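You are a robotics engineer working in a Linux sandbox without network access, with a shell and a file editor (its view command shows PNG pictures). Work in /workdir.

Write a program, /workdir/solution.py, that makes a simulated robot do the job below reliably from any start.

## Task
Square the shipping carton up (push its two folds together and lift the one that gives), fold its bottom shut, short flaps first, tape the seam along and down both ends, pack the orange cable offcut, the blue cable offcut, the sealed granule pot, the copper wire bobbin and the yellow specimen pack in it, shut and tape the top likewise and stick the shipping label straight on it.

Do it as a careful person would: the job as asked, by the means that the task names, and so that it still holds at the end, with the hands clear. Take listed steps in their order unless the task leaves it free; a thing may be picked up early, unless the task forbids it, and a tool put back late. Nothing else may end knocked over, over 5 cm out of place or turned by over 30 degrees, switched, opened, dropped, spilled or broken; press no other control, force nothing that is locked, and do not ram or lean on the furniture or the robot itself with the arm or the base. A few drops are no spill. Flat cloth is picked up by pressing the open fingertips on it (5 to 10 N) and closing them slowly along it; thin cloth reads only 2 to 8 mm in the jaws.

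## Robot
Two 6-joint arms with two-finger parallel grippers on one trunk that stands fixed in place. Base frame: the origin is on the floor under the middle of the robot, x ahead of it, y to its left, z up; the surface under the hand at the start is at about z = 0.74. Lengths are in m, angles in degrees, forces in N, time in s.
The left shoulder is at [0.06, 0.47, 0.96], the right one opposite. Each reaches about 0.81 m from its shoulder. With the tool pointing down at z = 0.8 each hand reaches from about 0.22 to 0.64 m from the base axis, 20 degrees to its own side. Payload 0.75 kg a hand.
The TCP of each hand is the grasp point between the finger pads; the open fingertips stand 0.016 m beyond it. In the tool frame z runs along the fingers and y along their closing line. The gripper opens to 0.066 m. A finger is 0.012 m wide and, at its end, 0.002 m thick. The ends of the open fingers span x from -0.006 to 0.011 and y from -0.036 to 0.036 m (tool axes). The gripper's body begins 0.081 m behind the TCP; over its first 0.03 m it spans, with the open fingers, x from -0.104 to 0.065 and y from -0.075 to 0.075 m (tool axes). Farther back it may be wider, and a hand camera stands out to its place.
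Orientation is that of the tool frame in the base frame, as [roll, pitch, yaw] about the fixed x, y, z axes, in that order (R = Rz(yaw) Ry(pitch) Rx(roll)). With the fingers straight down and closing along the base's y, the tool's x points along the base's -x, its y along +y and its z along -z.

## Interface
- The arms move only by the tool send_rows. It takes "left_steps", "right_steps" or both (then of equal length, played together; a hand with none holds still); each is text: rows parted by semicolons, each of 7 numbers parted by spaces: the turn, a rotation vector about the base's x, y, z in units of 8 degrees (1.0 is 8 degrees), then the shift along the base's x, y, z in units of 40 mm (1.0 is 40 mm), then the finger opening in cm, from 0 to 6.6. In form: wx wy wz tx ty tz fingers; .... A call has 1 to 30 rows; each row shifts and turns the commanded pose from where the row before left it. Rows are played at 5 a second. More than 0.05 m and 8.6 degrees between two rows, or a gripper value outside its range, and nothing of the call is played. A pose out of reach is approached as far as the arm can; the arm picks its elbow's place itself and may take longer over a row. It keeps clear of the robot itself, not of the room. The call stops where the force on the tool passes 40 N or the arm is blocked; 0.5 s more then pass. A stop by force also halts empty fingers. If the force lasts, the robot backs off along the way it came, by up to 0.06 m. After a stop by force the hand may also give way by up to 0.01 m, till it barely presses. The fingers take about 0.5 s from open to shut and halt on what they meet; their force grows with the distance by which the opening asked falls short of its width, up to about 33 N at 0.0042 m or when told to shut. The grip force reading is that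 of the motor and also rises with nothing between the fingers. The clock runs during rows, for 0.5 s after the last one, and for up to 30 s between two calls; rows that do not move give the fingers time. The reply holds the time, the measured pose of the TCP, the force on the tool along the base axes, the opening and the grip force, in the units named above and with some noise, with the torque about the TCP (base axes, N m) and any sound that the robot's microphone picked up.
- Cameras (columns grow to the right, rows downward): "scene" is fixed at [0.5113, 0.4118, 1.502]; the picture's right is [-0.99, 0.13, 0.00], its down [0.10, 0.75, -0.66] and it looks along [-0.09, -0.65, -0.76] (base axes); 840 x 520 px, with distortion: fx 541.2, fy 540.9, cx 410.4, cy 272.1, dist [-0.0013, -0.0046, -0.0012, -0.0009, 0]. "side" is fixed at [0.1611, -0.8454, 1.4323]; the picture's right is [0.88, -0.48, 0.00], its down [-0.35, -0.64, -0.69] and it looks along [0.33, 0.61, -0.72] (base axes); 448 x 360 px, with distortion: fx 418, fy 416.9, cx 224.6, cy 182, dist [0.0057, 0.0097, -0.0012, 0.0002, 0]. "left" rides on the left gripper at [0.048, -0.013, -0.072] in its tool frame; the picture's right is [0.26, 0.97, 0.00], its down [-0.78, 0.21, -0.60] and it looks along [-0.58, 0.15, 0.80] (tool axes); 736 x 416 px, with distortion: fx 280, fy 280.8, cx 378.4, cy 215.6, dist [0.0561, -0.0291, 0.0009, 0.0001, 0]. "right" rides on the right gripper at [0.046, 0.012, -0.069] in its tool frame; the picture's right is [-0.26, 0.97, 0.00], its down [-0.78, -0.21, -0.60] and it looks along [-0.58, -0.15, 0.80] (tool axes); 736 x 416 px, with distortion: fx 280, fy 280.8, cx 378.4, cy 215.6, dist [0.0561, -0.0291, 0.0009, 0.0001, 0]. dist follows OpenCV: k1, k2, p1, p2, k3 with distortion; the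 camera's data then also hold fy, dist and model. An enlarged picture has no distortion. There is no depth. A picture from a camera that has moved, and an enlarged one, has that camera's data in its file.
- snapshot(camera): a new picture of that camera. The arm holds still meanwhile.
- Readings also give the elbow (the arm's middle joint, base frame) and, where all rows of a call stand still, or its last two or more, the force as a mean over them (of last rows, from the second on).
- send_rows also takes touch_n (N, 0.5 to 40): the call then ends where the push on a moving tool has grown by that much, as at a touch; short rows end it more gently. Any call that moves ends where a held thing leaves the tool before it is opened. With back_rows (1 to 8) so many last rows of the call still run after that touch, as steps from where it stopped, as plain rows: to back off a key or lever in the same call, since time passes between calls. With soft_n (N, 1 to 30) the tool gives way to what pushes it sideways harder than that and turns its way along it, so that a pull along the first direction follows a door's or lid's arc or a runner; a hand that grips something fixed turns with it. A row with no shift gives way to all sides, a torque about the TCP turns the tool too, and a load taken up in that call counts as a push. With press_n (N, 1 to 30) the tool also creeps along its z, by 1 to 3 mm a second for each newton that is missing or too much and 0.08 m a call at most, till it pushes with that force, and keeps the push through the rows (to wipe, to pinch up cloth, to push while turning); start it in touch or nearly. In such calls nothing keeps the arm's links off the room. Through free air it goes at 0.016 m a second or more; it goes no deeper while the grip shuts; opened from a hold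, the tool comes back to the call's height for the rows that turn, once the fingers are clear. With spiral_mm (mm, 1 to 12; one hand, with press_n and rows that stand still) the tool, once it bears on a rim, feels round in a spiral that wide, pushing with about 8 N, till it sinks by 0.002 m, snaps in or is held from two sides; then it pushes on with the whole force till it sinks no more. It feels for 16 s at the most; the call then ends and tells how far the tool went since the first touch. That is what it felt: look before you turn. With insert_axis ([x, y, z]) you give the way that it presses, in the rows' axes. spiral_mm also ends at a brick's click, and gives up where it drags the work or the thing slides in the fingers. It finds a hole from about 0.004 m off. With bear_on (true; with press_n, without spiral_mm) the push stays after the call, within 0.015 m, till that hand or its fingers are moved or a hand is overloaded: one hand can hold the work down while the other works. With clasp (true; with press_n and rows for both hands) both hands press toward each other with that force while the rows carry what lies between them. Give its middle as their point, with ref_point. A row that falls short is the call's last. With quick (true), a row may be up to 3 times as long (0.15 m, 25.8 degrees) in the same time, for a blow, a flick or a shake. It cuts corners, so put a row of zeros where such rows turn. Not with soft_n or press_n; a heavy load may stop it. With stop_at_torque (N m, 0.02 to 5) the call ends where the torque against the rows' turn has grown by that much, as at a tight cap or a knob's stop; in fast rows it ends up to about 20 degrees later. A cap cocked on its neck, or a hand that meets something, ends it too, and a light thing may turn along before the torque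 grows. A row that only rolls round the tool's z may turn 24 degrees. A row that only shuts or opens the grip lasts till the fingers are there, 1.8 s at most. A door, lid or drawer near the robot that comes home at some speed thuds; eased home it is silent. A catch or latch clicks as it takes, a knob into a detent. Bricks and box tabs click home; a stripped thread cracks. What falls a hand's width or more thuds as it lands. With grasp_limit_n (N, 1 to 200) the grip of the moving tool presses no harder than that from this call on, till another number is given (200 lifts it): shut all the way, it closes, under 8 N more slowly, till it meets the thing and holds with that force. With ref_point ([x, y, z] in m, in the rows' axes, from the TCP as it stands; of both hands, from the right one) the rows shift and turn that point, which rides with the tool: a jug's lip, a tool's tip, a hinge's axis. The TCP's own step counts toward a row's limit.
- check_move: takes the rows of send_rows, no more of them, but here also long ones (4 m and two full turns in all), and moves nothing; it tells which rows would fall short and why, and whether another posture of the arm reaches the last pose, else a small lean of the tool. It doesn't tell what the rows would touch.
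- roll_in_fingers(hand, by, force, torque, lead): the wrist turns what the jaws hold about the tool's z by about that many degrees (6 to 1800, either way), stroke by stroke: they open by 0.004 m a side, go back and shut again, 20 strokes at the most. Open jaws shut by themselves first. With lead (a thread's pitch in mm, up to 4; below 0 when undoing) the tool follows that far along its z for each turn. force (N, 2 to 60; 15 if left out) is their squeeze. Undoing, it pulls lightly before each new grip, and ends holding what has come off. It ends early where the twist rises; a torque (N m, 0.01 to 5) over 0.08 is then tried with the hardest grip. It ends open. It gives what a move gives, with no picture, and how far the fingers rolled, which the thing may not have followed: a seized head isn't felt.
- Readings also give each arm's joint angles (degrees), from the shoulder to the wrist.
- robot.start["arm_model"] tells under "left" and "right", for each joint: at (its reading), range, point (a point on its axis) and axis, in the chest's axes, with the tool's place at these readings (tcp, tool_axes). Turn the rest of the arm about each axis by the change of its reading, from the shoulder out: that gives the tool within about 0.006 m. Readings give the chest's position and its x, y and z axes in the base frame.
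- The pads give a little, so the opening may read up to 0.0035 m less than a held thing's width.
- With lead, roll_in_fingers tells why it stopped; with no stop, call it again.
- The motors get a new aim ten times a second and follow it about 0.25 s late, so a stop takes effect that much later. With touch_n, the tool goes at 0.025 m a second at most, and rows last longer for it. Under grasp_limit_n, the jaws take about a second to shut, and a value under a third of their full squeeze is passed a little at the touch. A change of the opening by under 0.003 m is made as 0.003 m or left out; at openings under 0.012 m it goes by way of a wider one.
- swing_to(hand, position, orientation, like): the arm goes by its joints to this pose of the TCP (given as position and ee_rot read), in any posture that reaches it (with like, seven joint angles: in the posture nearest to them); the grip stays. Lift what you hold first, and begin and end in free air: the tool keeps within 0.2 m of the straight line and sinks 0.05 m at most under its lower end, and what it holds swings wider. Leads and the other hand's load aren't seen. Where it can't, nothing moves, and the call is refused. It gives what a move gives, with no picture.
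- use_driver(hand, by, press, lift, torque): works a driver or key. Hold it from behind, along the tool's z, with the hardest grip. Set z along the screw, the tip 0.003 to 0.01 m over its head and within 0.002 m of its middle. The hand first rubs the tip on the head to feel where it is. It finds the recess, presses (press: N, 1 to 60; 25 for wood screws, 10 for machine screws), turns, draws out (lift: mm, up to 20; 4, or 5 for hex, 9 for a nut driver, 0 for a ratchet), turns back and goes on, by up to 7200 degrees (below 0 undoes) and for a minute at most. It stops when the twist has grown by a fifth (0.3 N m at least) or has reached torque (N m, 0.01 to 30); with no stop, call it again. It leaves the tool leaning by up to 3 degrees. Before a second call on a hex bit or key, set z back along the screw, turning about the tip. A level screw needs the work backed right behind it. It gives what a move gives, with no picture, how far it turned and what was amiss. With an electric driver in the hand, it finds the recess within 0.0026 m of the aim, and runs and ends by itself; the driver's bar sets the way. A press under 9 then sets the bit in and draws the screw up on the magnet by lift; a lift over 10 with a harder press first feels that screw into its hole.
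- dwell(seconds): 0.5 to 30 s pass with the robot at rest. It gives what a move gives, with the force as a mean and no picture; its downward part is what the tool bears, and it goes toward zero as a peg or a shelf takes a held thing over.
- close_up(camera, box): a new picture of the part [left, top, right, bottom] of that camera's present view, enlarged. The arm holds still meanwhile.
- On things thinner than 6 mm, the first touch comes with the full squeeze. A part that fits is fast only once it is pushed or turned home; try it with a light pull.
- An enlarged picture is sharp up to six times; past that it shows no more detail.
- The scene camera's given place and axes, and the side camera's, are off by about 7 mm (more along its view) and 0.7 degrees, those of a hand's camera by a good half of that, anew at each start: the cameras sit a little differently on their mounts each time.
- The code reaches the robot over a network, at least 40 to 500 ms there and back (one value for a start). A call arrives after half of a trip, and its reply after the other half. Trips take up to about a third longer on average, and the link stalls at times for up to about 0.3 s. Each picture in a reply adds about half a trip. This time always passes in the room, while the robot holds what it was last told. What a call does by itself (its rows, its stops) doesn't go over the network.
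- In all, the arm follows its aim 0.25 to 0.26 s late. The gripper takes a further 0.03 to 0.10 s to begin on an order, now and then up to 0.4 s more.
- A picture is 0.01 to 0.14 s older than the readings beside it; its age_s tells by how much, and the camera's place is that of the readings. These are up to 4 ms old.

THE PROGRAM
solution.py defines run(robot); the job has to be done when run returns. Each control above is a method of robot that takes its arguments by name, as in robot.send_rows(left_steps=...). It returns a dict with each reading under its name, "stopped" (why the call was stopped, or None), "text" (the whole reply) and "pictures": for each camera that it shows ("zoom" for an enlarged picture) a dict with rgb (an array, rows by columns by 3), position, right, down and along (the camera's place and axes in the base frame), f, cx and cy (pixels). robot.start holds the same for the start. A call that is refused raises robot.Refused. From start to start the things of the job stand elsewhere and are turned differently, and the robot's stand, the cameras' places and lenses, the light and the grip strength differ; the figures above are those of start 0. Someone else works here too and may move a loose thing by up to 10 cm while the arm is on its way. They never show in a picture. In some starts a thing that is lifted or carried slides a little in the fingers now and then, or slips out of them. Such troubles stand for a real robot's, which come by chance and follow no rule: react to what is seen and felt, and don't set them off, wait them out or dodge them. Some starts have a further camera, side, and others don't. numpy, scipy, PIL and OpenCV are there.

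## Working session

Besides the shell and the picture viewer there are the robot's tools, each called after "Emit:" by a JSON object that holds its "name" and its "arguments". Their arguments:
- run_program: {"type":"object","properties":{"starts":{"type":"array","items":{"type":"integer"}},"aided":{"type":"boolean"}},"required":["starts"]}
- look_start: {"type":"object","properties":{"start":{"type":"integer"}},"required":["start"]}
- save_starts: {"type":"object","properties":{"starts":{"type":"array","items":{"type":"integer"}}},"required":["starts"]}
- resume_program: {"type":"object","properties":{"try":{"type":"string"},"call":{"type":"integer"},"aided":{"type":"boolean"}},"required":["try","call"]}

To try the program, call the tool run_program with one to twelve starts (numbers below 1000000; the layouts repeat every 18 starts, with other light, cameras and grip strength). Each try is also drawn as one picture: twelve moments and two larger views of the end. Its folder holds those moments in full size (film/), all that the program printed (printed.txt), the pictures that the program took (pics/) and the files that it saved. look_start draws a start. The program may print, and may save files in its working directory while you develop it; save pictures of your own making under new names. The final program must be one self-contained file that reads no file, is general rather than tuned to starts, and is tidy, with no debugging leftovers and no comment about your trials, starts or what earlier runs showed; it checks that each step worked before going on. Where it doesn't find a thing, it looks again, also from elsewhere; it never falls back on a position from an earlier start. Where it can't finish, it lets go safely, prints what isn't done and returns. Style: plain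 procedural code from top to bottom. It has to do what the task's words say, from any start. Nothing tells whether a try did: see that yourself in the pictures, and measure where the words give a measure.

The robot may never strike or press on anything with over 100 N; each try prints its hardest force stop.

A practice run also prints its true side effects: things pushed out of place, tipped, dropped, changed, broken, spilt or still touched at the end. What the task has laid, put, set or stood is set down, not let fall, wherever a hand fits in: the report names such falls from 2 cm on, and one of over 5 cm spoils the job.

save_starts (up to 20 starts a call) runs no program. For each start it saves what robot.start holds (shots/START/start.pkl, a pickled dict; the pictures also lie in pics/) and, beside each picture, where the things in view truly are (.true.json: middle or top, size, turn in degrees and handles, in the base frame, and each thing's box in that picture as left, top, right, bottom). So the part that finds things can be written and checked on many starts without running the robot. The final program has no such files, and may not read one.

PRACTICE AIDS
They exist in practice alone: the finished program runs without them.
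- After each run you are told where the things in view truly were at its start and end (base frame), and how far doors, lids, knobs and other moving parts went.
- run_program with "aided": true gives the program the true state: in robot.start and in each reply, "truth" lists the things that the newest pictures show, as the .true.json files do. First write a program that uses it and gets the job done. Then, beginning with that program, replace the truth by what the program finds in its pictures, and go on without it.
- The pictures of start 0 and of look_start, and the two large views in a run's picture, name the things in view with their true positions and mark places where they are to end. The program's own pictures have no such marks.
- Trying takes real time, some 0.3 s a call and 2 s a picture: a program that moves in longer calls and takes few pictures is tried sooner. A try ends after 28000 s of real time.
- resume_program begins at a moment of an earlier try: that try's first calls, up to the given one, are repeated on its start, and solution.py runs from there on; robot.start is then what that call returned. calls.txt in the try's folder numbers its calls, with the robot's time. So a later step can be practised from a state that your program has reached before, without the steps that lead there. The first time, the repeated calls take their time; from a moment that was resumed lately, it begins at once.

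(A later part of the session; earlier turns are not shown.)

```bash
cd /workdir && cat src/f_items.py
```

```text
# ---------------------------------------------------------------- moving the items

TIPS_ABOVE_FOOT = {ORANGE: 0.003, BLUE: 0.003, POT: 0.018, BOBBIN: 0.012, PACK: 0.009}
ANY_TILT = range(-40, 41, 10)


def item_gap(name):
    return min(OPEN, ITEMS[name][2] + 0.016)


def hold_on(name, place, R):
    """The TCP pose that holds an item at its place with this orientation."""
    tips = TIPS_ABOVE_FOOT[name] + item_gap(name) / 2 * abs(R[2, 1]) + 0.008 * abs(R[2, 0])
    middle = at_height(place, TABLE + max(tips + 0.008, ITEMS[name][3] / 2))
    return tip_at(middle + R[:, 2] * (TABLE + tips - middle[2]) / R[2, 2], R)[:2]


def usable(hand, name, p, R, cloud):
    return reaches(hand, p, R) and reaches(hand, p - 0.07 * R[:, 2], R) and room(p, R, item_gap(name), cloud) > 0.005


def holds(hand, name, place, cloud, tilts=ANY_TILT):
    """The orientations in which a hand can take an item at a place, the most upright first."""
    _, length, width, _ = ITEMS[name]
    out = azimuth(at_height(place, 0) - SHOULDER[hand])
    azimuths = out + np.arange(0, 360, 20) if length == width else (place[2], place[2] + 180)
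    leans = (0, -10, 10, -20, 20) if "cable" in name else (0, -8, 8) if name == PACK else (0,)
    ways = sorted(product(azimuths, tilts, leans), key=lambda w: abs(w[1]) + 1.5 * abs(w[2]) + abs(wrap(w[0] - out)) / 20)
    for az, tilt, lean in ways:
        R = rot(heading(az), lean) @ tool(az, tilt)
        if usable(hand, name, *hold_on(name, place, R), cloud):
            yield R


def plan_move(hand, name, spots):
    """An orientation to take an item in, and the first of the spots (x, y, azimuth) where it can be set down from that hold."""
    place, cloud = S["at"][name], obstacles(name)
    for R in islice(holds(hand, name, place, cloud), 30):
        for spot in spots():
            if usable(hand, name, *hold_on(name, spot, rot(Z, spot[2] - place[2]) @ R), cloud):
                return R, spot
    return None, None


def has(hand, name):
    return abs(opening(hand) - ITEMS[name][2] + 0.002) < 0.008


def let_go(hand, gap=OPEN, away=None):
    """Open the fingers and draw them back, or some other way."""
    S["load"].pop(hand, None)
    grip(hand, gap)
    move(hand, shifted(hand, -0.05 * S["aim"][hand][1][:, 2] + 0.02 * Z if away is None else away), step=0.02)


def take(hand, name, R):
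    """Look at an item once more, grip it and lift it a little; true if it is in the fingers."""
    give_way_to(hand)
    was = S["at"][name]
    eye = raised(hand, at_height(was, TABLE + 0.02) - 0.13 * R[:, 2] + 0.04 * R[:, 0], R, 0.89)
    if not seek(name, [look_from(hand, *eye)], was):
        search(name)
    now = S["at"][name]
    now[2] = was[2] if name in (POT, BOBBIN) else was[2] + wrap(now[2] - was[2], 180)
    p, R = hold_on(name, now, rot(Z, now[2] - was[2]) @ R)
    above = p - 0.045 * R[:, 2]
    if np.linalg.norm((now - was) * [1, 1, 0.001]) > 0.012 or travel(**{hand: (above, R, item_gap(name))}):
        return False
    settle(**{hand: (above, R)})
    feel_along(hand, p - above)
    if pose(hand)[0][2] < p[2] + 0.008:
        grip(hand, 0)
        p, R = pose(hand)
        if has(hand, name) and not move(hand, shifted(hand, Z * 0.03), step=0.012) and has(hand, name):
            S["load"][hand] = (S["clouds"].pop(name) - p) @ R
            S["held"] = (at_height(now, TABLE + ITEMS[name][3] / 2) - p) @ R
            return True
    let_go(hand, item_gap(name))
    return False


def holding_at(name, spot, R, floor):
    """The TCP position at which the held item stands on a spot."""
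    return at_height(spot, floor + ITEMS[name][3] / 2) - R @ S["held"]


def set_down(hand, name, spot, R):
    """Carry the item that the hand holds to a spot on the table and set it down there; true if it got there."""
    p = holding_at(name, spot, R, TABLE)
    if not travel(**{hand: (p + Z * 0.03, R)}) and has(hand, name):
        settle(**{hand: (p + Z * 0.03, R)})
        feel_along(hand, -Z * 0.033, 0.012)
    there = has(hand, name) and np.linalg.norm(pose(hand)[0] - p) < 0.018
    if has(hand, name) and not there:
        feel_along(hand, -Z * 0.25)
    let_go(hand, item_gap(name))
    note(name, spot)
    return there


def move_item(hand, name, spots):
    """Move an item to one of the spots. False if this hand finds no way to."""
    for _ in range(7):
        R, spot = plan_move(hand, name, spots)
        if R is None and make_room(hand, name):
            continue
        if R is None:
            return False
        turn = spot[2] - S["at"][name][2]
        if take(hand, name, R):
            if set_down(hand, name, spot, rot(Z, turn) @ R):
                return True
            search(name)
    raise Failed("the %s could not be moved" % name)


def make_room(hand, name):
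    """Move away an item that lies on or against the named one. False if there is none that this hand can move."""
    for other in on_table():
        spots = free_spots(other, S["at"][other][:2], (-0.1, S["side"] - 0.03))
        if other != name and apart(S["clouds"][other], S["clouds"][name]) < 0.015 and plan_move(hand, other, spots)[0] is not None:
            return move_item(hand, other, spots)
    return False


def free_spots(name, wanted, y_range, also=lambda spot: True):
    """A function that lists the free places on the table for an item, nearest to the wanted one first."""
    def spots():
        tree, az = cKDTree(obstacles(name)[:, :2]), S["at"][name][2]
        grid = plan_grid((S["edge"] + 0.03, 0.6), y_range, 0, 0.02).reshape(-1, 3)[:, :2]
        found, foot = 0, filled(item_corners(name) * [1, 1, 0], 0.02)
        for x, y in grid[np.argsort(np.linalg.norm(grid - wanted, axis=1))]:
            for turn in (0, 30, -30, 60, -60, 90, -90, 120, -120, 150, -150, 180):
                points = frame(x, y, az + turn)(foot)[:, :2]
                inside = (points.min(0) > (S["edge"] + 0.025, y_range[0])).all() and points[:, 1].max() < y_range[1]
                if inside and tree.query(points)[0].min() > 0.032 and also((x, y, az + turn)):
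                    yield A([x, y, az + turn])
                    found += 1
            if found > 60:
                return
    return spots


def press_on(hand, name, gap, points):
    """The most upright orientation in which a hand's fingertips can press on a thing at all these points, or None."""
    cloud = obstacles(name)
    for tilt, turn in product(range(0, 56, 5), (0, -15, -30, 15)):
        R = tool(azimuth(points[0] - SHOULDER[hand]) + turn, tilt)
        if margin([(hand, tip_at(p, R, gap)) for p in points], cloud) > 0.01:
            return R
    return None


def give(hand, p):
    """How far a hand's command has to lie below a surface at p for each newton of push."""
    return 0.005 * np.linalg.norm((p - SHOULDER[hand])[:2]) ** 2


def draw_near(hand, name):
    """Draw an item that a hand cannot grip toward its shoulder, under the fingertips; false if they do not get to it."""
    top = at_height(S["at"][name], TABLE + ITEMS[name][3] + 0.004)
    ways = [0.07 * heading(azimuth(SHOULDER[hand] - top) + turn) for turn in (0, 20, -20, 40, -40, 70, -70)]
    way = max(ways, key=lambda d: min(0.02, *(apart(S["clouds"][name] + k * d, obstacles(name)) for k in (0.5, 1))))
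    R = press_on(hand, name, 0.015, [top, top + way])
    give_way_to(hand)
    if R is None or travel(**{hand: tip_at(top + Z * 0.025, R, 0.015)}):
        return False
    settle(**{hand: tip_at(top + Z * 0.025, R)})
    move(hand, *(tip_at(p - Z * 4 * give(hand, p), R) for p in (top, top + way)), step=0.006)
    move(hand, shifted(hand, Z * 0.06), step=0.02)
    note(name, S["at"][name] + way)
    return True


def hand_over(name, giver, taker, tilts=ANY_TILT):
    """Put an item where the taker can grip it. What the giver cannot do, the taker tries itself."""
    for _ in range(4):
        cloud = obstacles(name)
        spots = free_spots(name, (0.3, 0), (-0.1, 0.2), lambda spot: any(R is not None for R in holds(taker, name, spot, cloud, tilts)))
        if move_item(giver, name, spots) or move_item(taker, name, spots):
            return give_way_to(taker)
        if not (draw_near(giver, name) or draw_near(taker, name)):
            break
    raise Failed("the %s is out of reach" % name)


def on_table():
    return [name for name in ITEMS if name not in S["packed"]]


def check_items():
    """See whether the items still lie where they did."""
    views = [look_from("left", (0.27, y, 1.12), tool(0)) for y in (0.1, 0.24)]
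    for name in [name for name in on_table() if not seek(name, views, S["at"][name])]:
        if not seek(name, [look_from("left", *vantage("left", around(S["at"][name], 0.1), slope=65))], S["at"][name]):
            search(name)


def clear_table(y_from):
    """Put the items that lie to the right of y_from, where the carton will be handled, farther left."""
    for _ in range(5):
        check_items()
        in_the_way = sorted((name for name in on_table() if (S["clouds"][name][:, :2] < (0.58, y_from)).all(1).any()), key=lambda name: -S["at"][name][1])
        if not in_the_way:
            return
        for name in in_the_way:
            if not move_item("left", name, free_spots(name, (0.38, 0.3), (y_from + 0.02, S["side"] - 0.03))):
                hand_over(name, "right", "left")
    raise Failed("there is no room for the carton")
```

```bash
cd /workdir && cat /tmp/t2.py; cat dev/vt.py; cat dev/s1.py; cat b.sh; cat runs/125_start242/log.txt | head -80
```

```text
exec(open('/workdir/dev/vt.py').read())
st=list(pickle.load(open('/workdir/runs/124_start242/state2.pkl','rb')).values())[0]; S.update(st)
for k,v in S['at'].items(): print(k,v*[1000,1000,1])
goal=squaring_place(); print('goal',goal,max(0.03, goal[1] + FOLD + 0.14),S['side'])
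yf=max(0.03, goal[1] + FOLD + 0.14)
for n in ITEMS: print(n,S['clouds'][n][:,1].min(),round(apart(S['clouds'][n],S['clouds'][PACK]),3),[len(list(holds(h,n,S['at'][n],obstacles(n)))) for h in HANDS])
print('without blue',len(list(holds('left',PACK,S['at'][PACK],obstacles(PACK,BLUE)))),'without label',len(list(holds('left',PACK,S['at'][PACK],obstacles(PACK,'label')))))
top = at_height(S["at"][PACK], TABLE + 0.032)
for turn in (0,20,-20,40,-40,70,-70):
    d=0.07*heading(azimuth(SHOULDER['left']-top)+turn); print(turn,[round(apart(S['clouds'][PACK]+k*d,obstacles(PACK)),3) for k in(.5,1)],press_on('left',PACK,0.015,[top,top+d]) is not None)
# offline test bench for the vision code
import sys,pickle,glob,os,json,time; sys.path.insert(0,'/workdir')
import lib
for _f in sorted(glob.glob('/workdir/src/[a-y]_*.py')): exec(compile(open(_f).read(),_f,'exec'))
np.set_printoptions(precision=2,suppress=True,linewidth=200)
def reset(): S.clear(); S.update(error={h:np.zeros(15) for h in HANDS},grey={},fingers={},eye={},at={},clouds={},load={},packed=[])
def img(v): return np.clip(v['rgb']*160,0,255).astype(np.uint8)[:,:,::-1].copy()
def draw(v,shape,im=None,col=(0,255,0)):
    im=img(v) if im is None else im
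    for colour,parts in shape:
        c=project(v,np.concatenate(parts)); i,j,t,p,n=outline(v,c,[len(q) for q in parts],2.5)
        for q in p: cv2.circle(im,tuple(np.int32(q*16)),16,col,-1,cv2.LINE_AA,4)
    return im
def topview(v,x0,x1,y0,y1,z,res):
    g=np.stack(np.meshgrid(np.arange(y1,y0,-res),np.arange(x1,x0,-res)),-1)[...,::-1]; P=np.concatenate([g,np.full(g.shape[:2]+(1,),z)],-1)
    return cv2.remap(img(v),np.float32(project(v,P)),None,cv2.INTER_CUBIC)
def load44(s):
    reset(); d=f'/workdir/runs/044_start{s}'; T=[t for t in pickle.load(open(d+'/truth.pkl','rb')) if t['name']=='shipping carton'][0]; V=[]
    for f,(h,r,cam,sl) in zip([f for f in sorted(glob.glob(d+'/pics/*[t].png')) if '/000' not in f],pickle.load(open(d+'/rec.pkl','rb'))):
        S['reply']=r; V.append(view_of(h,lib.loadpic(f)))
    return V,T
def loadrun(d,tags=None):
    """views of a run, with the calibration they had (or the last one)"""
    reset(); d=sorted(glob.glob('/workdir/runs/'+d+'*'))[0]; L=pickle.load(open(d+'/looks.pkl','rb')); V=[]
    fs=sorted([f for f in glob.glob(d+'/pics/*.png') if '/000' not in f and 'zoom' not in f],key=lambda s:int(os.path.basename(s).split('_')[0]))
    js=[(f,json.load(open(f[:-4]+'.json'))['position']) for f in fs]
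    for l in L:
        k=[i for i,(f,p) in enumerate(js) if f.endswith(l['camera']+'.png') and np.abs(A(p)-l['at']).max()<2e-4]
        if not k: continue
        f=js.pop(k[0])[0]; S['reply']=l['reply']; S['grey'].update(l['grey']); S['error']=l['error']
        if tags and not any(t in l['tag'] for t in tags): continue
        v=view_of(l['camera'],lib.loadpic(f)); v.update(tag=l['tag'],truth={t['name']:t for t in l['reply'].get('truth',[])},extra=l['extra'],file=f,reply=l['reply']); V.append(v)
    for h in HANDS:
        s=[v['bright'] for v in V if v['camera']==h and v['tag']=='survey']
        if s and 'finger_mask' in globals(): S['fingers'][h]=finger_mask([v for v in V if v['camera']==h and v['tag']=='survey'])
    return V
def inside():
    c,a,e,n=carton_axes(); S['tag']='inside'; look_from('right',*vantage('right',around(c,0.09),-90 if abs(a+90)<20 else a,82))
    print('   IN',*['%s(%s)'%(k.split()[-1][:3],f3(A(t['centre']-c-Z*TABLE)@rot(Z,a))) for k in ITEMS for t in [truth(k)] if t and np.linalg.norm((t['centre']-c)[:2])<0.14]); carton()
def lab():
    t=S_TRUTH.get('shipping label'); c=S_TRUTH.get('shipping carton')
    if t and c: print('   L',t['centre'],'off',wrap(t['yaw']-c['yaw'],90),'tilt',t['tilt'],t['foot_top_z'])
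STEPS=[('survey',survey),('opened',square_up),('stood',stand_bottom_up),('atwork',lambda:carry_to(work_place())),
 ('longs',shut_flaps),('pics',tape_up),('upright',stand_upright),*[('p'+k.split()[0],lambda k=k:pack(k)) for k in ITEMS],('atwork2',lambda:(carry_to(work_place()),inside())),('longs2',shut_flaps),('pics2',tape_up),
 ('label',stick_label),('end',lambda:(check_label(),lab()))]
_drag=drag_flat
def drag_flat(goal): mark('cleared'); print('goal',goal); _drag(goal); mark('dragged')
def run(robot): stages(robot,STEPS); clear_hands()
#!/bin/bash
# build an experiment: b.sh files...
cd /workdir; cat src/[a-z]_*.py src/dev.py "$@" > solution.py; python3 -m py_compile solution.py
layout None
  edge 0.258 leaflet None
MARK survey call 29 t= 67.2
  ROOM 33 ('left', 'yellow specimen pack') False
  ROOM 33 ('right', 'yellow specimen pack') False
  ROOM 33 ('left', 'yellow specimen pack') False
  drew 34 right yellow specimen pack False
  drew 40 left yellow specimen pack True
  ROOM 40 ('right', 'yellow specimen pack') False
  ROOM 40 ('left', 'yellow specimen pack') False
  drew 41 right yellow specimen pack False
  drew 46 left yellow specimen pack True
  ROOM 46 ('right', 'yellow specimen pack') False
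  ROOM 46 ('left', 'yellow specimen pack') False
  drew 47 right yellow specimen pack False
  drew 52 left yellow specimen pack True
  ROOM 52 ('right', 'yellow specimen pack') False
  [61] take left blue cable True tilt 0 gap 24.0
  set left 508 180 -48 True
  ROOM 66 ('left', 'yellow specimen pack') True
  ROOM 66 ('left', 'yellow specimen pack') False
  drew 73 right yellow specimen pack True
FAILED opened 73 the yellow specimen pack is out of reach
```

```bash
cd /workdir && ls runs/125_start242 runs/125_start242/pics runs/125_start242/film; cat runs/125_start242/trace.txt | sed -n 28,80p; cat src/dev.py
```

```text
runs/125_start242:
calls.txt
film
film.png
log.txt
looks.pkl
pics
printed.txt
solution.py
state2.pkl
trace.txt

runs/125_start242/film:
00_0s.png
01_11s.png
02_24s.png
03_38s.png
04_58s.png
05_74s.png
06_94s.png
07_110s.png
08_123s.png
09_137s.png
10_155s.png
11_161s.png

runs/125_start242/pics:
000_left.json
000_left.png
000_right.json
000_right.png
000_scene.json
000_scene.png
000_side.json
000_side.png
004_right.json
004_right.png
007_right.json
007_right.png
010_right.json
010_right.png
013_right.json
013_right.png
015_right.json
015_right.png
018_right.json
018_right.png
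021_left.json
021_left.png
023_left.json
023_left.png
026_left.json
026_left.png
029_left.json
029_left.png
031_left.json
031_left.png
035_left.json
035_left.png
041_left.json
041_left.png
043_left.json
043_left.png
071_left.json
071_left.png
095_scene.json
095_scene.png
44 t98 settle:273<draw_near:1076<hand_over:1090 l(483 97 796) e(1 0 -1) F(-12 12 1) g15.4
45 t102 draw_near:1077<hand_over:1090<clear_table:1116 l(470 165 769) e(-1 -1 2) F(10 -8 -4) g15.4
46 t103 draw_near:1078<hand_over:1090<clear_table:1116 l(472 164 830) e(1 -2 3) F(-1 2 -5) g15.4
47 t106 travel:787<give_way_to:798<draw_near:1073 l(275 294 1075) e(4 -6 11) F(0 0 -4) g65.9
48 t107 travel:787<give_way_to:798<draw_near:1073 r(270 -549 1065) e(0 1 1) F(1 0 -5) g65.9
49 t109 travel:787<draw_near:1074<hand_over:1090 l(467 170 790) e(-4 4 -7) F(-9 6 2) g14.6
50 t110 settle:273<draw_near:1076<hand_over:1090 l(470 167 795) e(-1 1 -2) F(-7 7 -1) g14.6
51 t114 draw_near:1077<hand_over:1090<clear_table:1116 l(400 161 771) e(-1 0 3) F(9 -7 -4) g14.6
52 t116 draw_near:1078<hand_over:1090<clear_table:1116 l(401 160 832) e(0 -2 4) F(-1 1 -4) g14.6
53 t119 travel:787<give_way_to:798<take:966 r(270 -551 1064) e(0 -1 0) F(6 -2 4) g65.9
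54 t120 travel:787<look_from:825<take:969 l(474 198 876) e(1 -2 2) F(-9 6 -1) g65.9
56 t121 travel:787<take:975<take:2157 l(505 193 786) e(-3 3 -2) F(-10 5 1) g40.0
57 t122 settle:273<take:977<take:2157 l(507 189 787) e(0 -1 -1) F(-11 7 0) g40.0
58 t123 touch:253<feel_along:259<take:978 l(506 188 779) e(-1 -1 -2) F(-4 3 1) g40.0
59 t126 touch:253<feel_along:259<take:978 l(506 188 742) e(-1 -1 0) F(3 -2 3) g40.0
60 t128 grip:243<take:980<take:2157 l(506 188 742) e(-2 -1 0) F(3 -2 8) g24.3
61 t129 take:982<take:2157<move_item:1018 l(507 187 771) e(0 -1 -1) F(0 0 -6) g24.0
62 t130 travel:787<set_down:998<move_item:1019 l(505 180 770) e(0 1 -1) F(-10 8 1) g24.0
63 t131 touch:253<feel_along:259<set_down:1000 l(505 179 765) e(0 -1 1) F(4 -1 2) g24.0
64 t133 touch:253<feel_along:259<set_down:1000 l(504 179 742) e(-2 -1 5) F(-6 5 7) g24.0
65 t135 grip:243<let_go:960<set_down:1004 l(503 179 740) e(-2 -1 3) F(-3 2 10) g40.0
66 t136 let_go:961<set_down:1004<move_item:1019 l(509 178 809) e(3 -2 2) F(-1 1 -4) g40.2
67 t141 travel:787<give_way_to:798<draw_near:1073 l(279 293 1074) e(8 -8 10) F(1 1 -5) g65.9
68 t146 travel:787<draw_near:1074<hand_over:1090 r(394 152 778) e(-7 -9 -19) F(-7 -14 2) g14.6
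69 t147 settle:273<draw_near:1076<hand_over:1090 r(404 165 795) e(3 3 -2) F(-8 -16 3) g14.6
70 t148 settle:273<draw_near:1076<hand_over:1090 r(399 162 794) e(-2 0 -3) F(10 18 -6) g14.6
71 t149 settle:273<draw_near:1076<hand_over:1090 r(402 160 794) e(1 -2 -3) F(0 -1 -5) g14.6
72 t153 draw_near:1077<hand_over:1090<clear_table:1116 r(333 172 763) e(2 0 1) F(7 16 -5) g14.6
73 t155 draw_near:1078<hand_over:1090<clear_table:1116 r(333 175 824) e(2 3 2) F(0 1 -5) g14.6
75 t156 travel:787<clear_hands:1985 l(269 300 1066) e(-1 0 2) F(5 -5 5) g65.9
76 t160 travel:787<clear_hands:1985 r(275 -540 1088) e(4 10 24) F(-5 1 -5) g65.6

# ================================================================ DEV ONLY
import glob, pickle, copy, time, traceback
np.set_printoptions(precision=4, suppress=True, linewidth=200)
_log=open('log.txt','w'); _tr=open('trace.txt','w'); _hist={}; _n=[0]
import sys
def print(*a):
    _log.write(' '.join(str(x) for x in a)+'\n'); _log.flush()
def _key(): r=S['reply']; return (r['time_s'],tuple(r['left_position']),tuple(r['right_position']))
class _R:
    def __init__(s,r): s._r=r; s.start=r.start; s.Refused=r.Refused
    def __getattr__(s,n):
        f=getattr(s._r,n)
        def g(**k):
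            r=f(**k); m=re.search(r'heard: .*',r.get('text','')); _n[0]+=1
            if m and not re.fullmatch(r'heard: (rip,? ?)*',m.group(0).strip()): print("    ~",_n[0],m.group(0)[7:90].strip())
            elif m: _tr.write('   rip x%d\n'%m.group(0).count('rip'))
            return r
        return g
def init(robot):
    begin(_R(robot))
    if robot.start['time_s']>0:
        best=(9,None,None); k=_key()
        for f in sorted(glob.glob('/workdir/runs/*/state2.pkl')):
            for kk,v in pickle.load(open(f,'rb')).items():
                d=abs(kk[0]-k[0])*0.001+np.abs(A(kk[1])-k[1]).max()+np.abs(A(kk[2])-k[2]).max()
                if d<=best[0]: best=(d,f,v)
        S.update(best[2])
        S.setdefault('packed',[]); S.setdefault('fallen',False)
        print('resumed',best[1][14:-11],'%.4f'%best[0],S.get('stage'))
def mark(tag=''):
    S['reply']=S['robot'].dwell(seconds=0.5); S['stage']=tag
    _hist[_key()]=copy.deepcopy({k:v for k,v in S.items() if k not in('robot','reply')}); pickle.dump(_hist,open('state2.pkl','wb')); print('MARK',tag,'call',_n[0],'t=',S['reply']['time_s'])
def f3(v,k=1000): return ' '.join('%d'%round(x*k) for x in v)
def show(tag,hs=HANDS,q=False):
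    r=S['reply']
    print(' ',tag,*[f"{h[0]}({f3(fingertips(h))}) e({f3(pose(h)[0]-S['aim'][h][0])}) F({f3(r[h+'_contact_force'],1)})"+(f" q({f3(np.delete(r[h+'_joint angles'],2),1)})" if q else '') for h in ([hs] if isinstance(hs,str) else hs)])
_go=go
def go(**kw):
    why=_go(**kw); fr=sys._getframe(1); ch=[]
    while fr and len(ch)<3 and fr.f_code.co_name not in('stages','run'):
        if fr.f_code.co_name not in('g','go','move','together','<lambda>','<listcomp>','<genexpr>'): ch.append('%s:%d'%(fr.f_code.co_name,fr.f_lineno))
        fr=fr.f_back
    r=S['reply']; _tr.write('%d t%d %s '%(_n[0],r['time_s'],'<'.join(ch))+' '.join(f"{h[0]}({f3(fingertips(h))}) e({f3(pose(h)[0]-S['aim'][h][0])}) F({f3(r[h+'_contact_force'],1)}) g{opening(h)*1e3:.1f}" for h in HANDS if kw.get(h))+(' STOP '+why[:70] if why else '')+'\n'); _tr.flush()
    if why and 'changed by as much' not in why: print('  STOP',_n[0],ch[:2],why.replace('the force on the tool','F').replace(' hand out of reach, approached as far as the arm can','').replace(' (1 is at the shoulder)','')[:90])
    return why
def truth(name):
    for t in S['reply'].get('truth',[]):
        if t['name']==name: return t
def snap(cam='scene'):
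    S['reply']={**S['reply'],**S['robot'].snapshot(camera=cam)}; return S['reply']['pictures'][cam]
def carton(tag=''):
    o={}
    for t in S['reply'].get('truth',[]):
        n=t['name'].replace('shipping carton','').strip()
        if 'carton' in t['name'] and 'now' in t:
            k=''.join(w[0] for w in n.split()); v=t['now']
            if k=='bw': v=180-v
            if k[1]=='w': k='W'
            o[k[:2]]='%s=%.0f'%(k[:2],v)
        elif t['name']=='shipping carton': o['A']="C(%s) yaw%d"%(f3(t['centre']),t['yaw'])
        elif n=='inside top' and t['centre'][2]>0.84: o['B']='M(%s)'%f3(t['centre'])
    print('   T',tag,' '.join(o[k] for k in sorted(o,key=lambda k:k[::-1]) if not o[k].endswith(('=0','=-0','=1','=-1'))))
def wall():
    for t in S['reply'].get('truth',[]):
        if t['name'].endswith(('left wall','right wall')): return t['now']
        if t['name'].endswith('back wall'): return 180-t['now']
def cframe():
    if truth('shipping carton') is None: snap('scene')
    if truth('shipping carton') is None: snap('side')
    t=truth('shipping carton'); c=A(t['centre']); c[2]=TABLE; a=t['yaw']; return c,a,heading(a),heading(a+90)
def zoomat(cam,P,half):
    if cam in HANDS or 'cam'+cam not in S: pic=snap(cam); S['cam'+cam]={**{k:A(v) for k,v in pic.items() if k!='rgb'},'rgb_h':pic['rgb'].shape[0],'rgb_w':pic['rgb'].shape[1]}
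    p=S['cam'+cam]; d=A(P)-p['position']; z=d@p['along']; c=A([p['f']*(d@p['right'])/z+p['cx'],p['f']*(d@p['down'])/z+p['cy']]); r=half*p['f']/np.linalg.norm(d)
    S['reply']={**S['reply'],**S['robot'].close_up(camera=cam,box=[int(b) for b in(max(0,c[0]-r*1.6),max(0,c[1]-r),min(p['rgb_w']-1,c[0]+r*1.6),min(p['rgb_h']-1,c[1]+r))])}
def chk(h,w,tag=''):
    q,D=joints_for(h,w[0],w[1]); print('  ik',tag,h[0],'D=%.3f'%D,f3(q,1),'' if reaches(h,w[0],w[1]) else 'NO')

_looks=[]; _look=look; S_TRUTH={}
def look(camera):
    r=S['robot'].snapshot(camera=camera); v=view_of(camera,r['pictures'][camera])
    for t in r.get('truth',[]): S_TRUTH[t['name']]=t
    S['reply']={**S['reply'],'truth':r.get('truth',[])}
    _looks.append(dict(camera=camera,at=np.round(v['given'][0],4),reply={k:x for k,x in S['reply'].items() if k not in('pictures','text')},tag=S.get('tag',''),error=dict(S['error']),grey=dict(S['grey']),extra=copy.deepcopy({k:S[k] for k in('box','gun','flat') if k in S})))
    pickle.dump(_looks,open('looks.pkl','wb')); return v

_fit=fit; _fits=[]
def fit(*a,**k):
    r=_fit(*a,**k); _fits.append(r); del _fits[:-12]; return r
def agreed(x):
    for r in _fits[::-1]:
        if len(r[0])>=len(x) and np.allclose(r[0][:len(x)],x): return '%d/%d'%tuple(r[2].sum(0))
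def wrapf(name,after=None):
    f=globals()[name]
    def g(*a,**k):
        S['tag']=name if name!='survey' else 'survey'; t=time.process_time(); r=f(*a,**k)
        if after: after(a,r)
        return r
    globals()[name]=g
def _box(a,r): print('  BOX',_n[0],S['stance'],f3(S['box'][:2]),f3(S['box'][2:],1),agreed(S['box'])); carton()
def _flat(a,r):
    t=S_TRUTH.get('shipping carton'); print('  FLAT',f3(S['at']['flat'][:2]),'%.1f'%S['at']['flat'][2],'true',f3((A(t['centre'])+0.085*heading(t['yaw']))[:2]) if t else '',t and t['yaw'])
def _surv(a,r): print('  edge %.3f'%S['edge'],'leaflet',S['at'].get('leaflet'))
wrapf('sees_carton',lambda a,r:_box(a,r) if r else print('  NOT SEEN',_n[0],S['stance'])); wrapf('see_flat',_flat); wrapf('survey',_surv); wrapf('search',lambda a,r:print('  searched',a[0]))
wrapf('take',lambda a,r:print('  [%d] take'%_n[0],a[0],a[1][:10],r,'tilt %d'%np.degrees(np.arccos(min(1,-a[2][2,2]))),'gap %.1f'%(opening(a[0])*1e3)))
wrapf('set_down',lambda a,r:print('  set',a[0],f3(a[2][:2]),'%d'%a[2][2],r)); wrapf('move_item')
wrapf('touch',lambda a,r:r and print('    touched',a[0],f3(fingertips(a[0])),'F',f3(S['reply'][a[0]+'_contact_force'],1)))
wrapf('sees_gun',lambda a,r:print('  GUN',_n[0],f3(S['gun'][:2],1),f3(S['gun'][2:]),agreed(S['gun']),'grip',S['reply']['right_grip_force']))
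wrapf('shows_tape',lambda a,r:r or print('  NO TAPE',_n[0],a[0]))
wrapf('take_label',lambda a,r:print('  HELD',_n[0],r[0],f3(r[1][:2]),f3(r[1][2:],1),agreed(r[1])))
wrapf('put_in',lambda a,r:r or print('  NOT IN',_n[0],a[0]))
wrapf('draw_near',lambda a,r:print('  drew',_n[0],a[0],a[1],r))
wrapf('bend_pair',lambda a,r:r or print('  JAM',_n[0]))
def stages(robot,steps):
    init(robot); names=[n for n,_ in steps]; first=names.index(S['stage'])+1 if S.get('stage') in names else 0
    for n,f in steps[first:]:
        try: f()
        except Failed as e: print('FAILED',n,_n[0],e); snap('scene'); return
        except Exception: print('CRASH',traceback.format_exc()[-700:]); return
        mark(n)
```

```bash
cd /workdir && cat src/e_survey.py src/k_pack.py src/z_run.py
```

```text
# ---------------------------------------------------------------- the survey

LOOKOUTS = {
    "right": [((0.25, -0.33, 1.12), (0, 0, 0)), ((0.4, -0.25, 1), (-60, 40, 180)), ((0.3, -0.15, 1), (75, 40, 90)),
              ((0.4, -0.2, 1), (150, 30, -90)), ((0.3, -0.45, 1), (60, 50, 180)), ((0.36, -0.6, 1.1), (0, 0, 0))],
    "left": [((0.4, 0.24, 1.08), (0, 0, 0)), ((0.4, 0.05, 1), (-120, 20, -90)), ((0.4, 0.2, 1), (-135, 50, 0)),
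             ((0.35, 0.1, 1), (-30, 50, 180)), ((0.25, 0.05, 1.1), (15, 20, 180)), ((0.25, 0.15, 1.1), (0, 0, 0))]}
GUN_SPOTS = [("right", 0.4, -0.6), ("right", 0.5, -0.45), ("right", 0.45, -0.75), ("right", 0.42, -0.3), ("right", 0.35, -0.05)]
ITEM_SPOTS = [("left", 0.42, 0.12), ("left", 0.42, 0.35), ("left", 0.58, 0.05), ("left", 0.58, 0.28), ("right", 0.42, -0.1), ("right", 0.42, -0.4)]
FLAT = block((-0.2055, 0.2055), (-0.1365, 0.1365), (0, 0.013))


def note(name, place):
    """Keep a thing's place, and the points that it fills."""
    if name == GUN:
        parts = [part + Z * (GUN_HEIGHT - TABLE) for part in (HANDLE, ROLL, NOSE)]
    else:
        parts = [item_corners(name)] if name in ITEMS else [FLAT] if name == "flat" else [FEEDER, block((-0.057, -0.026), (-0.04, 0.04), (0.07, 0.075))]
    S["at"][name] = A(place)
    S["clouds"][name] = np.concatenate([filled(frame(*place)(part)) for part in parts])


def seek(name, views, near=None):
    """Find a thing in these views, within 0.14 m of a place if one is given, and note where it is."""
    if name in ITEMS:
        ranges = [(v - 0.2, v + 0.2) for v in near[:2]] if near is not None else ((S["edge"] - 0.05, 0.74), (-0.45, S["side"] + 0.05))
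        place = find_item(views, name, *ranges)
    else:
        place = {GUN: find_gun, "label": find_label}[name](views)
    if place is not None:
        note(name, place)
    return place is not None


def finds(name):
    """Look for a thing from one place after another until it is found."""
    for slope, (hand, x, y) in product((65, 50, 78), GUN_SPOTS if name == GUN else ITEM_SPOTS):
        give_way_to(hand)
        if seek(name, [look_from(hand, *vantage(hand, around((x, y), 0.15), slope=slope))]):
            return True
    return False


def search(name):
    if not finds(name):
        raise Failed("the %s was not found" % name)


def survey():
    """Calibrate both arms on the flat carton, and find all things."""
    S["clouds"]["platform"] = filled(PLATFORM, 0.02)
    for lift in (0, 0.02, 0.04):
        views = []
        travel(**REST)
        for hand, lookouts in LOOKOUTS.items():
            views += [look_from(hand, p + Z * lift, tool(*angles)) for p, angles in lookouts]
            travel(**{hand: REST[hand]})
        rough = find_flat(views)
        if rough is not None:
            flat, errors, agree = calibrate(views, rough)
            if all(sum(good > max(30, 0.75 * seen) for good, seen in half) >= 3 for half in np.split(agree, 2)):
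                break
    else:
        raise Failed("the flat carton was not found")
    S["error"] = errors
    by_hand = {h: [view for view in views if view["camera"] == h] for h in HANDS}
    for h in HANDS:
        rebase(h)
        view = by_hand[h][0]
        (p, R), (place, axes) = view["read"], view["given"]
        S["eye"][h] = dict(camera=h, K=view["K"], size=view["size"], open=True, read=None, given=((place - p) @ R, R.T @ axes))
        S["fingers"][h] = finger_mask(by_hand[h])
    note("flat", flat)
    (S["edge"], S["side"]), leaflet = find_table(views), find_leaflet(views)
    if leaflet is not None:
        S["at"]["leaflet"], S["clouds"]["leaflet"] = leaflet, frame(*leaflet)(leaflet_sheet(0.235, 0.012)).reshape(-1, 3)
    for name in [name for name in (GUN, "label", *ITEMS) if not seek(name, by_hand["right"][::5] if name == GUN else by_hand["left"])]:
        search(name)


# ---------------------------------------------------------------- packing

FLOOR = TABLE + 0.006
# where each item goes: along the carton, across it and above its floor, and the hand's tilt and lean;
# the two tall ones stand on each other in the middle, clear of the short flaps
PACKING = {ORANGE: (-0.024, 0.047, 0, 0, 23), BLUE: (-0.024, -0.047, 0, 0, -23), POT: (0.002, 0, -0.003, 0, 0),
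           BOBBIN: (0.002, 0, 0.037, 0, 0), PACK: (-0.071, 0, 0, -13, 0)}


def way_in(name, aside):
    """Waypoints over the carton, just above its flaps, between them, and with the held item in its place; the hand enters in the middle."""
    centre, az, e, n = carton_axes()
    along, across, up, tilt, lean = PACKING[name]
    entering, placing = tool(az, 1.5 * tilt), rot(e, lean) @ tool(az, tilt)
    p = holding_at(name, centre + e * along + n * aside, entering, FLOOR)
    end = holding_at(name, centre + e * along + n * across, placing, FLOOR + up)
    return (p + Z * 0.21, entering), (p + Z * (0.135 + up / 2), entering), (p + Z * (0.055 + up / 3), entering), (end + Z * 0.014, placing)


def put_in(name):
    """Lower the item that the right hand holds into the carton and let go; true if it got there. It may lie on one that fell in."""
    spare = 0.026 if S["fallen"] and name != BOBBIN else 0.009
    for aside in (0, -0.006, 0.006, -0.012, 0.012):
        travel(right=way_in(name, aside)[0])
        if not has("right", name):
            break
        see_carton(["left"], 5)
        over, above, between, low = way_in(name, aside)
        move("right", over, above, step=0.015)
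        settle(right=above)
        for point, higher in ((between, 0.009), (low, spare)):
            move("right", point, step=0.008, turn=3)
            if pose("right")[0][2] > point[0][2] + higher:
                break
        else:
            if pose("right")[0][2] < low[0][2] + 0.009:
                touch("right", -Z * 0.015)
            there = has("right", name)
            let_go("right", item_gap(name), Z * 0.045)
            move("right", above, over, step=0.02)
            return there
        move("right", between, over, step=0.02)
    return False


def fell_in(name):
    """Look for an item that has slipped out of the fingers, on the table and then in the carton; true if it lies in there."""
    centre, az, _, _ = carton_axes()
    floor = frame(*S["box"][:3])(plan_grid((-0.11, 0.11), (-0.075, 0.075), 0.03, 0.003))
    let_go("right", OPEN, Z * 0.02)
    if finds(name) and apart([at_height(S["at"][name], TABLE + 0.03)], floor.reshape(-1, 3)) > 0.015:
        return False
    S["clouds"].pop(name, None)
    give_way_to("right")
    for slope in (82, 70):
        if (votes_for([look_from("right", *vantage("right", around(centre, 0.09), az, slope))], ITEMS[name][0], floor) > 0).sum() > 20:
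            S["fallen"] = True
            return True
    raise Failed("the %s was not found" % name)


def pack(name):
    """The left hand passes an item to the right one, which reaches into the carton. One that will not go in is gripped anew."""
    tilts = [PACKING[name][3]]
    for attempt in range(15):
        R = next(holds("right", name, S["at"][name], obstacles(name), tilts), None)
        if R is None or attempt % 5 == 4:
            hand_over(name, "left", "right", tilts)
        elif take("right", name, R):
            if put_in(name) or (not has("right", name) and fell_in(name)):
                return S["packed"].append(name)
            if "right" in S["load"]:
                give_way_to("right")
                set_down("right", name, S["at"][name], R)
    raise Failed("the %s could not be packed" % name)


# ---------------------------------------------------------------- the job

def square_up():
    for entry in (NARROW, NARROW, WIDE, NARROW, WIDE):
        goal = squaring_place()
        if room_at_folds(goal) < 0.009:
            take_gun()
            put_gun_down(A([S["gun home"][0], S["gun home"][1] - 0.15, 10]))
            goal = squaring_place()
        clear_table(max(0.03, goal[1] + FOLD + 0.14))
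        drag_flat(goal)
        if open_flat(entry):
            return
        press_flat()
    raise Failed("the carton would not open")


def turn_bottom_up():
    stand_bottom_up()
    carry_to(work_place())


def pack_all():
    for name in ITEMS:
        pack(name)


def shut_top():
    carry_to(work_place())
    shut_flaps()


def label_carton():
    stick_label()
    check_label()


def clear_hands():
    """Put down what a hand still holds, and take both hands away."""
    if has_gun() and GUN not in S["clouds"]:
        put_gun_down(S["gun home"])
    for hand, name in product(HANDS, on_table()):
        if hand in S["load"] and name not in S["clouds"]:
            spot = next(free_spots(name, S["at"][name][:2], (-0.45, S["side"] - 0.03))(), S["at"][name])
            set_down(hand, name, spot, S["aim"][hand][1])
    for hand in HANDS:
        travel(**{hand: REST[hand]})


def run(robot):
    begin(robot)
    steps = [("find the things", survey), ("square the carton up", square_up), ("turn it bottom up", turn_bottom_up),
             ("fold its bottom shut", shut_flaps), ("tape its bottom", tape_up), ("stand it upright", stand_upright),
             ("pack the five things", pack_all), ("fold its top shut", shut_top), ("tape its top", tape_up), ("label it", label_carton)]
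    for done, (_, step) in enumerate(steps):
        try:
            step()
        except (Failed, robot.Refused) as trouble:
            print("Stopped, since %s. Not done: %s." % (trouble, ", ".join(what for what, _ in steps[done:])))
            break
    else:
        print("The carton is packed, taped and labelled.")
    try:
        clear_hands()
    except robot.Refused as trouble:
        print("The hands could not be taken away: %s" % trouble)
```

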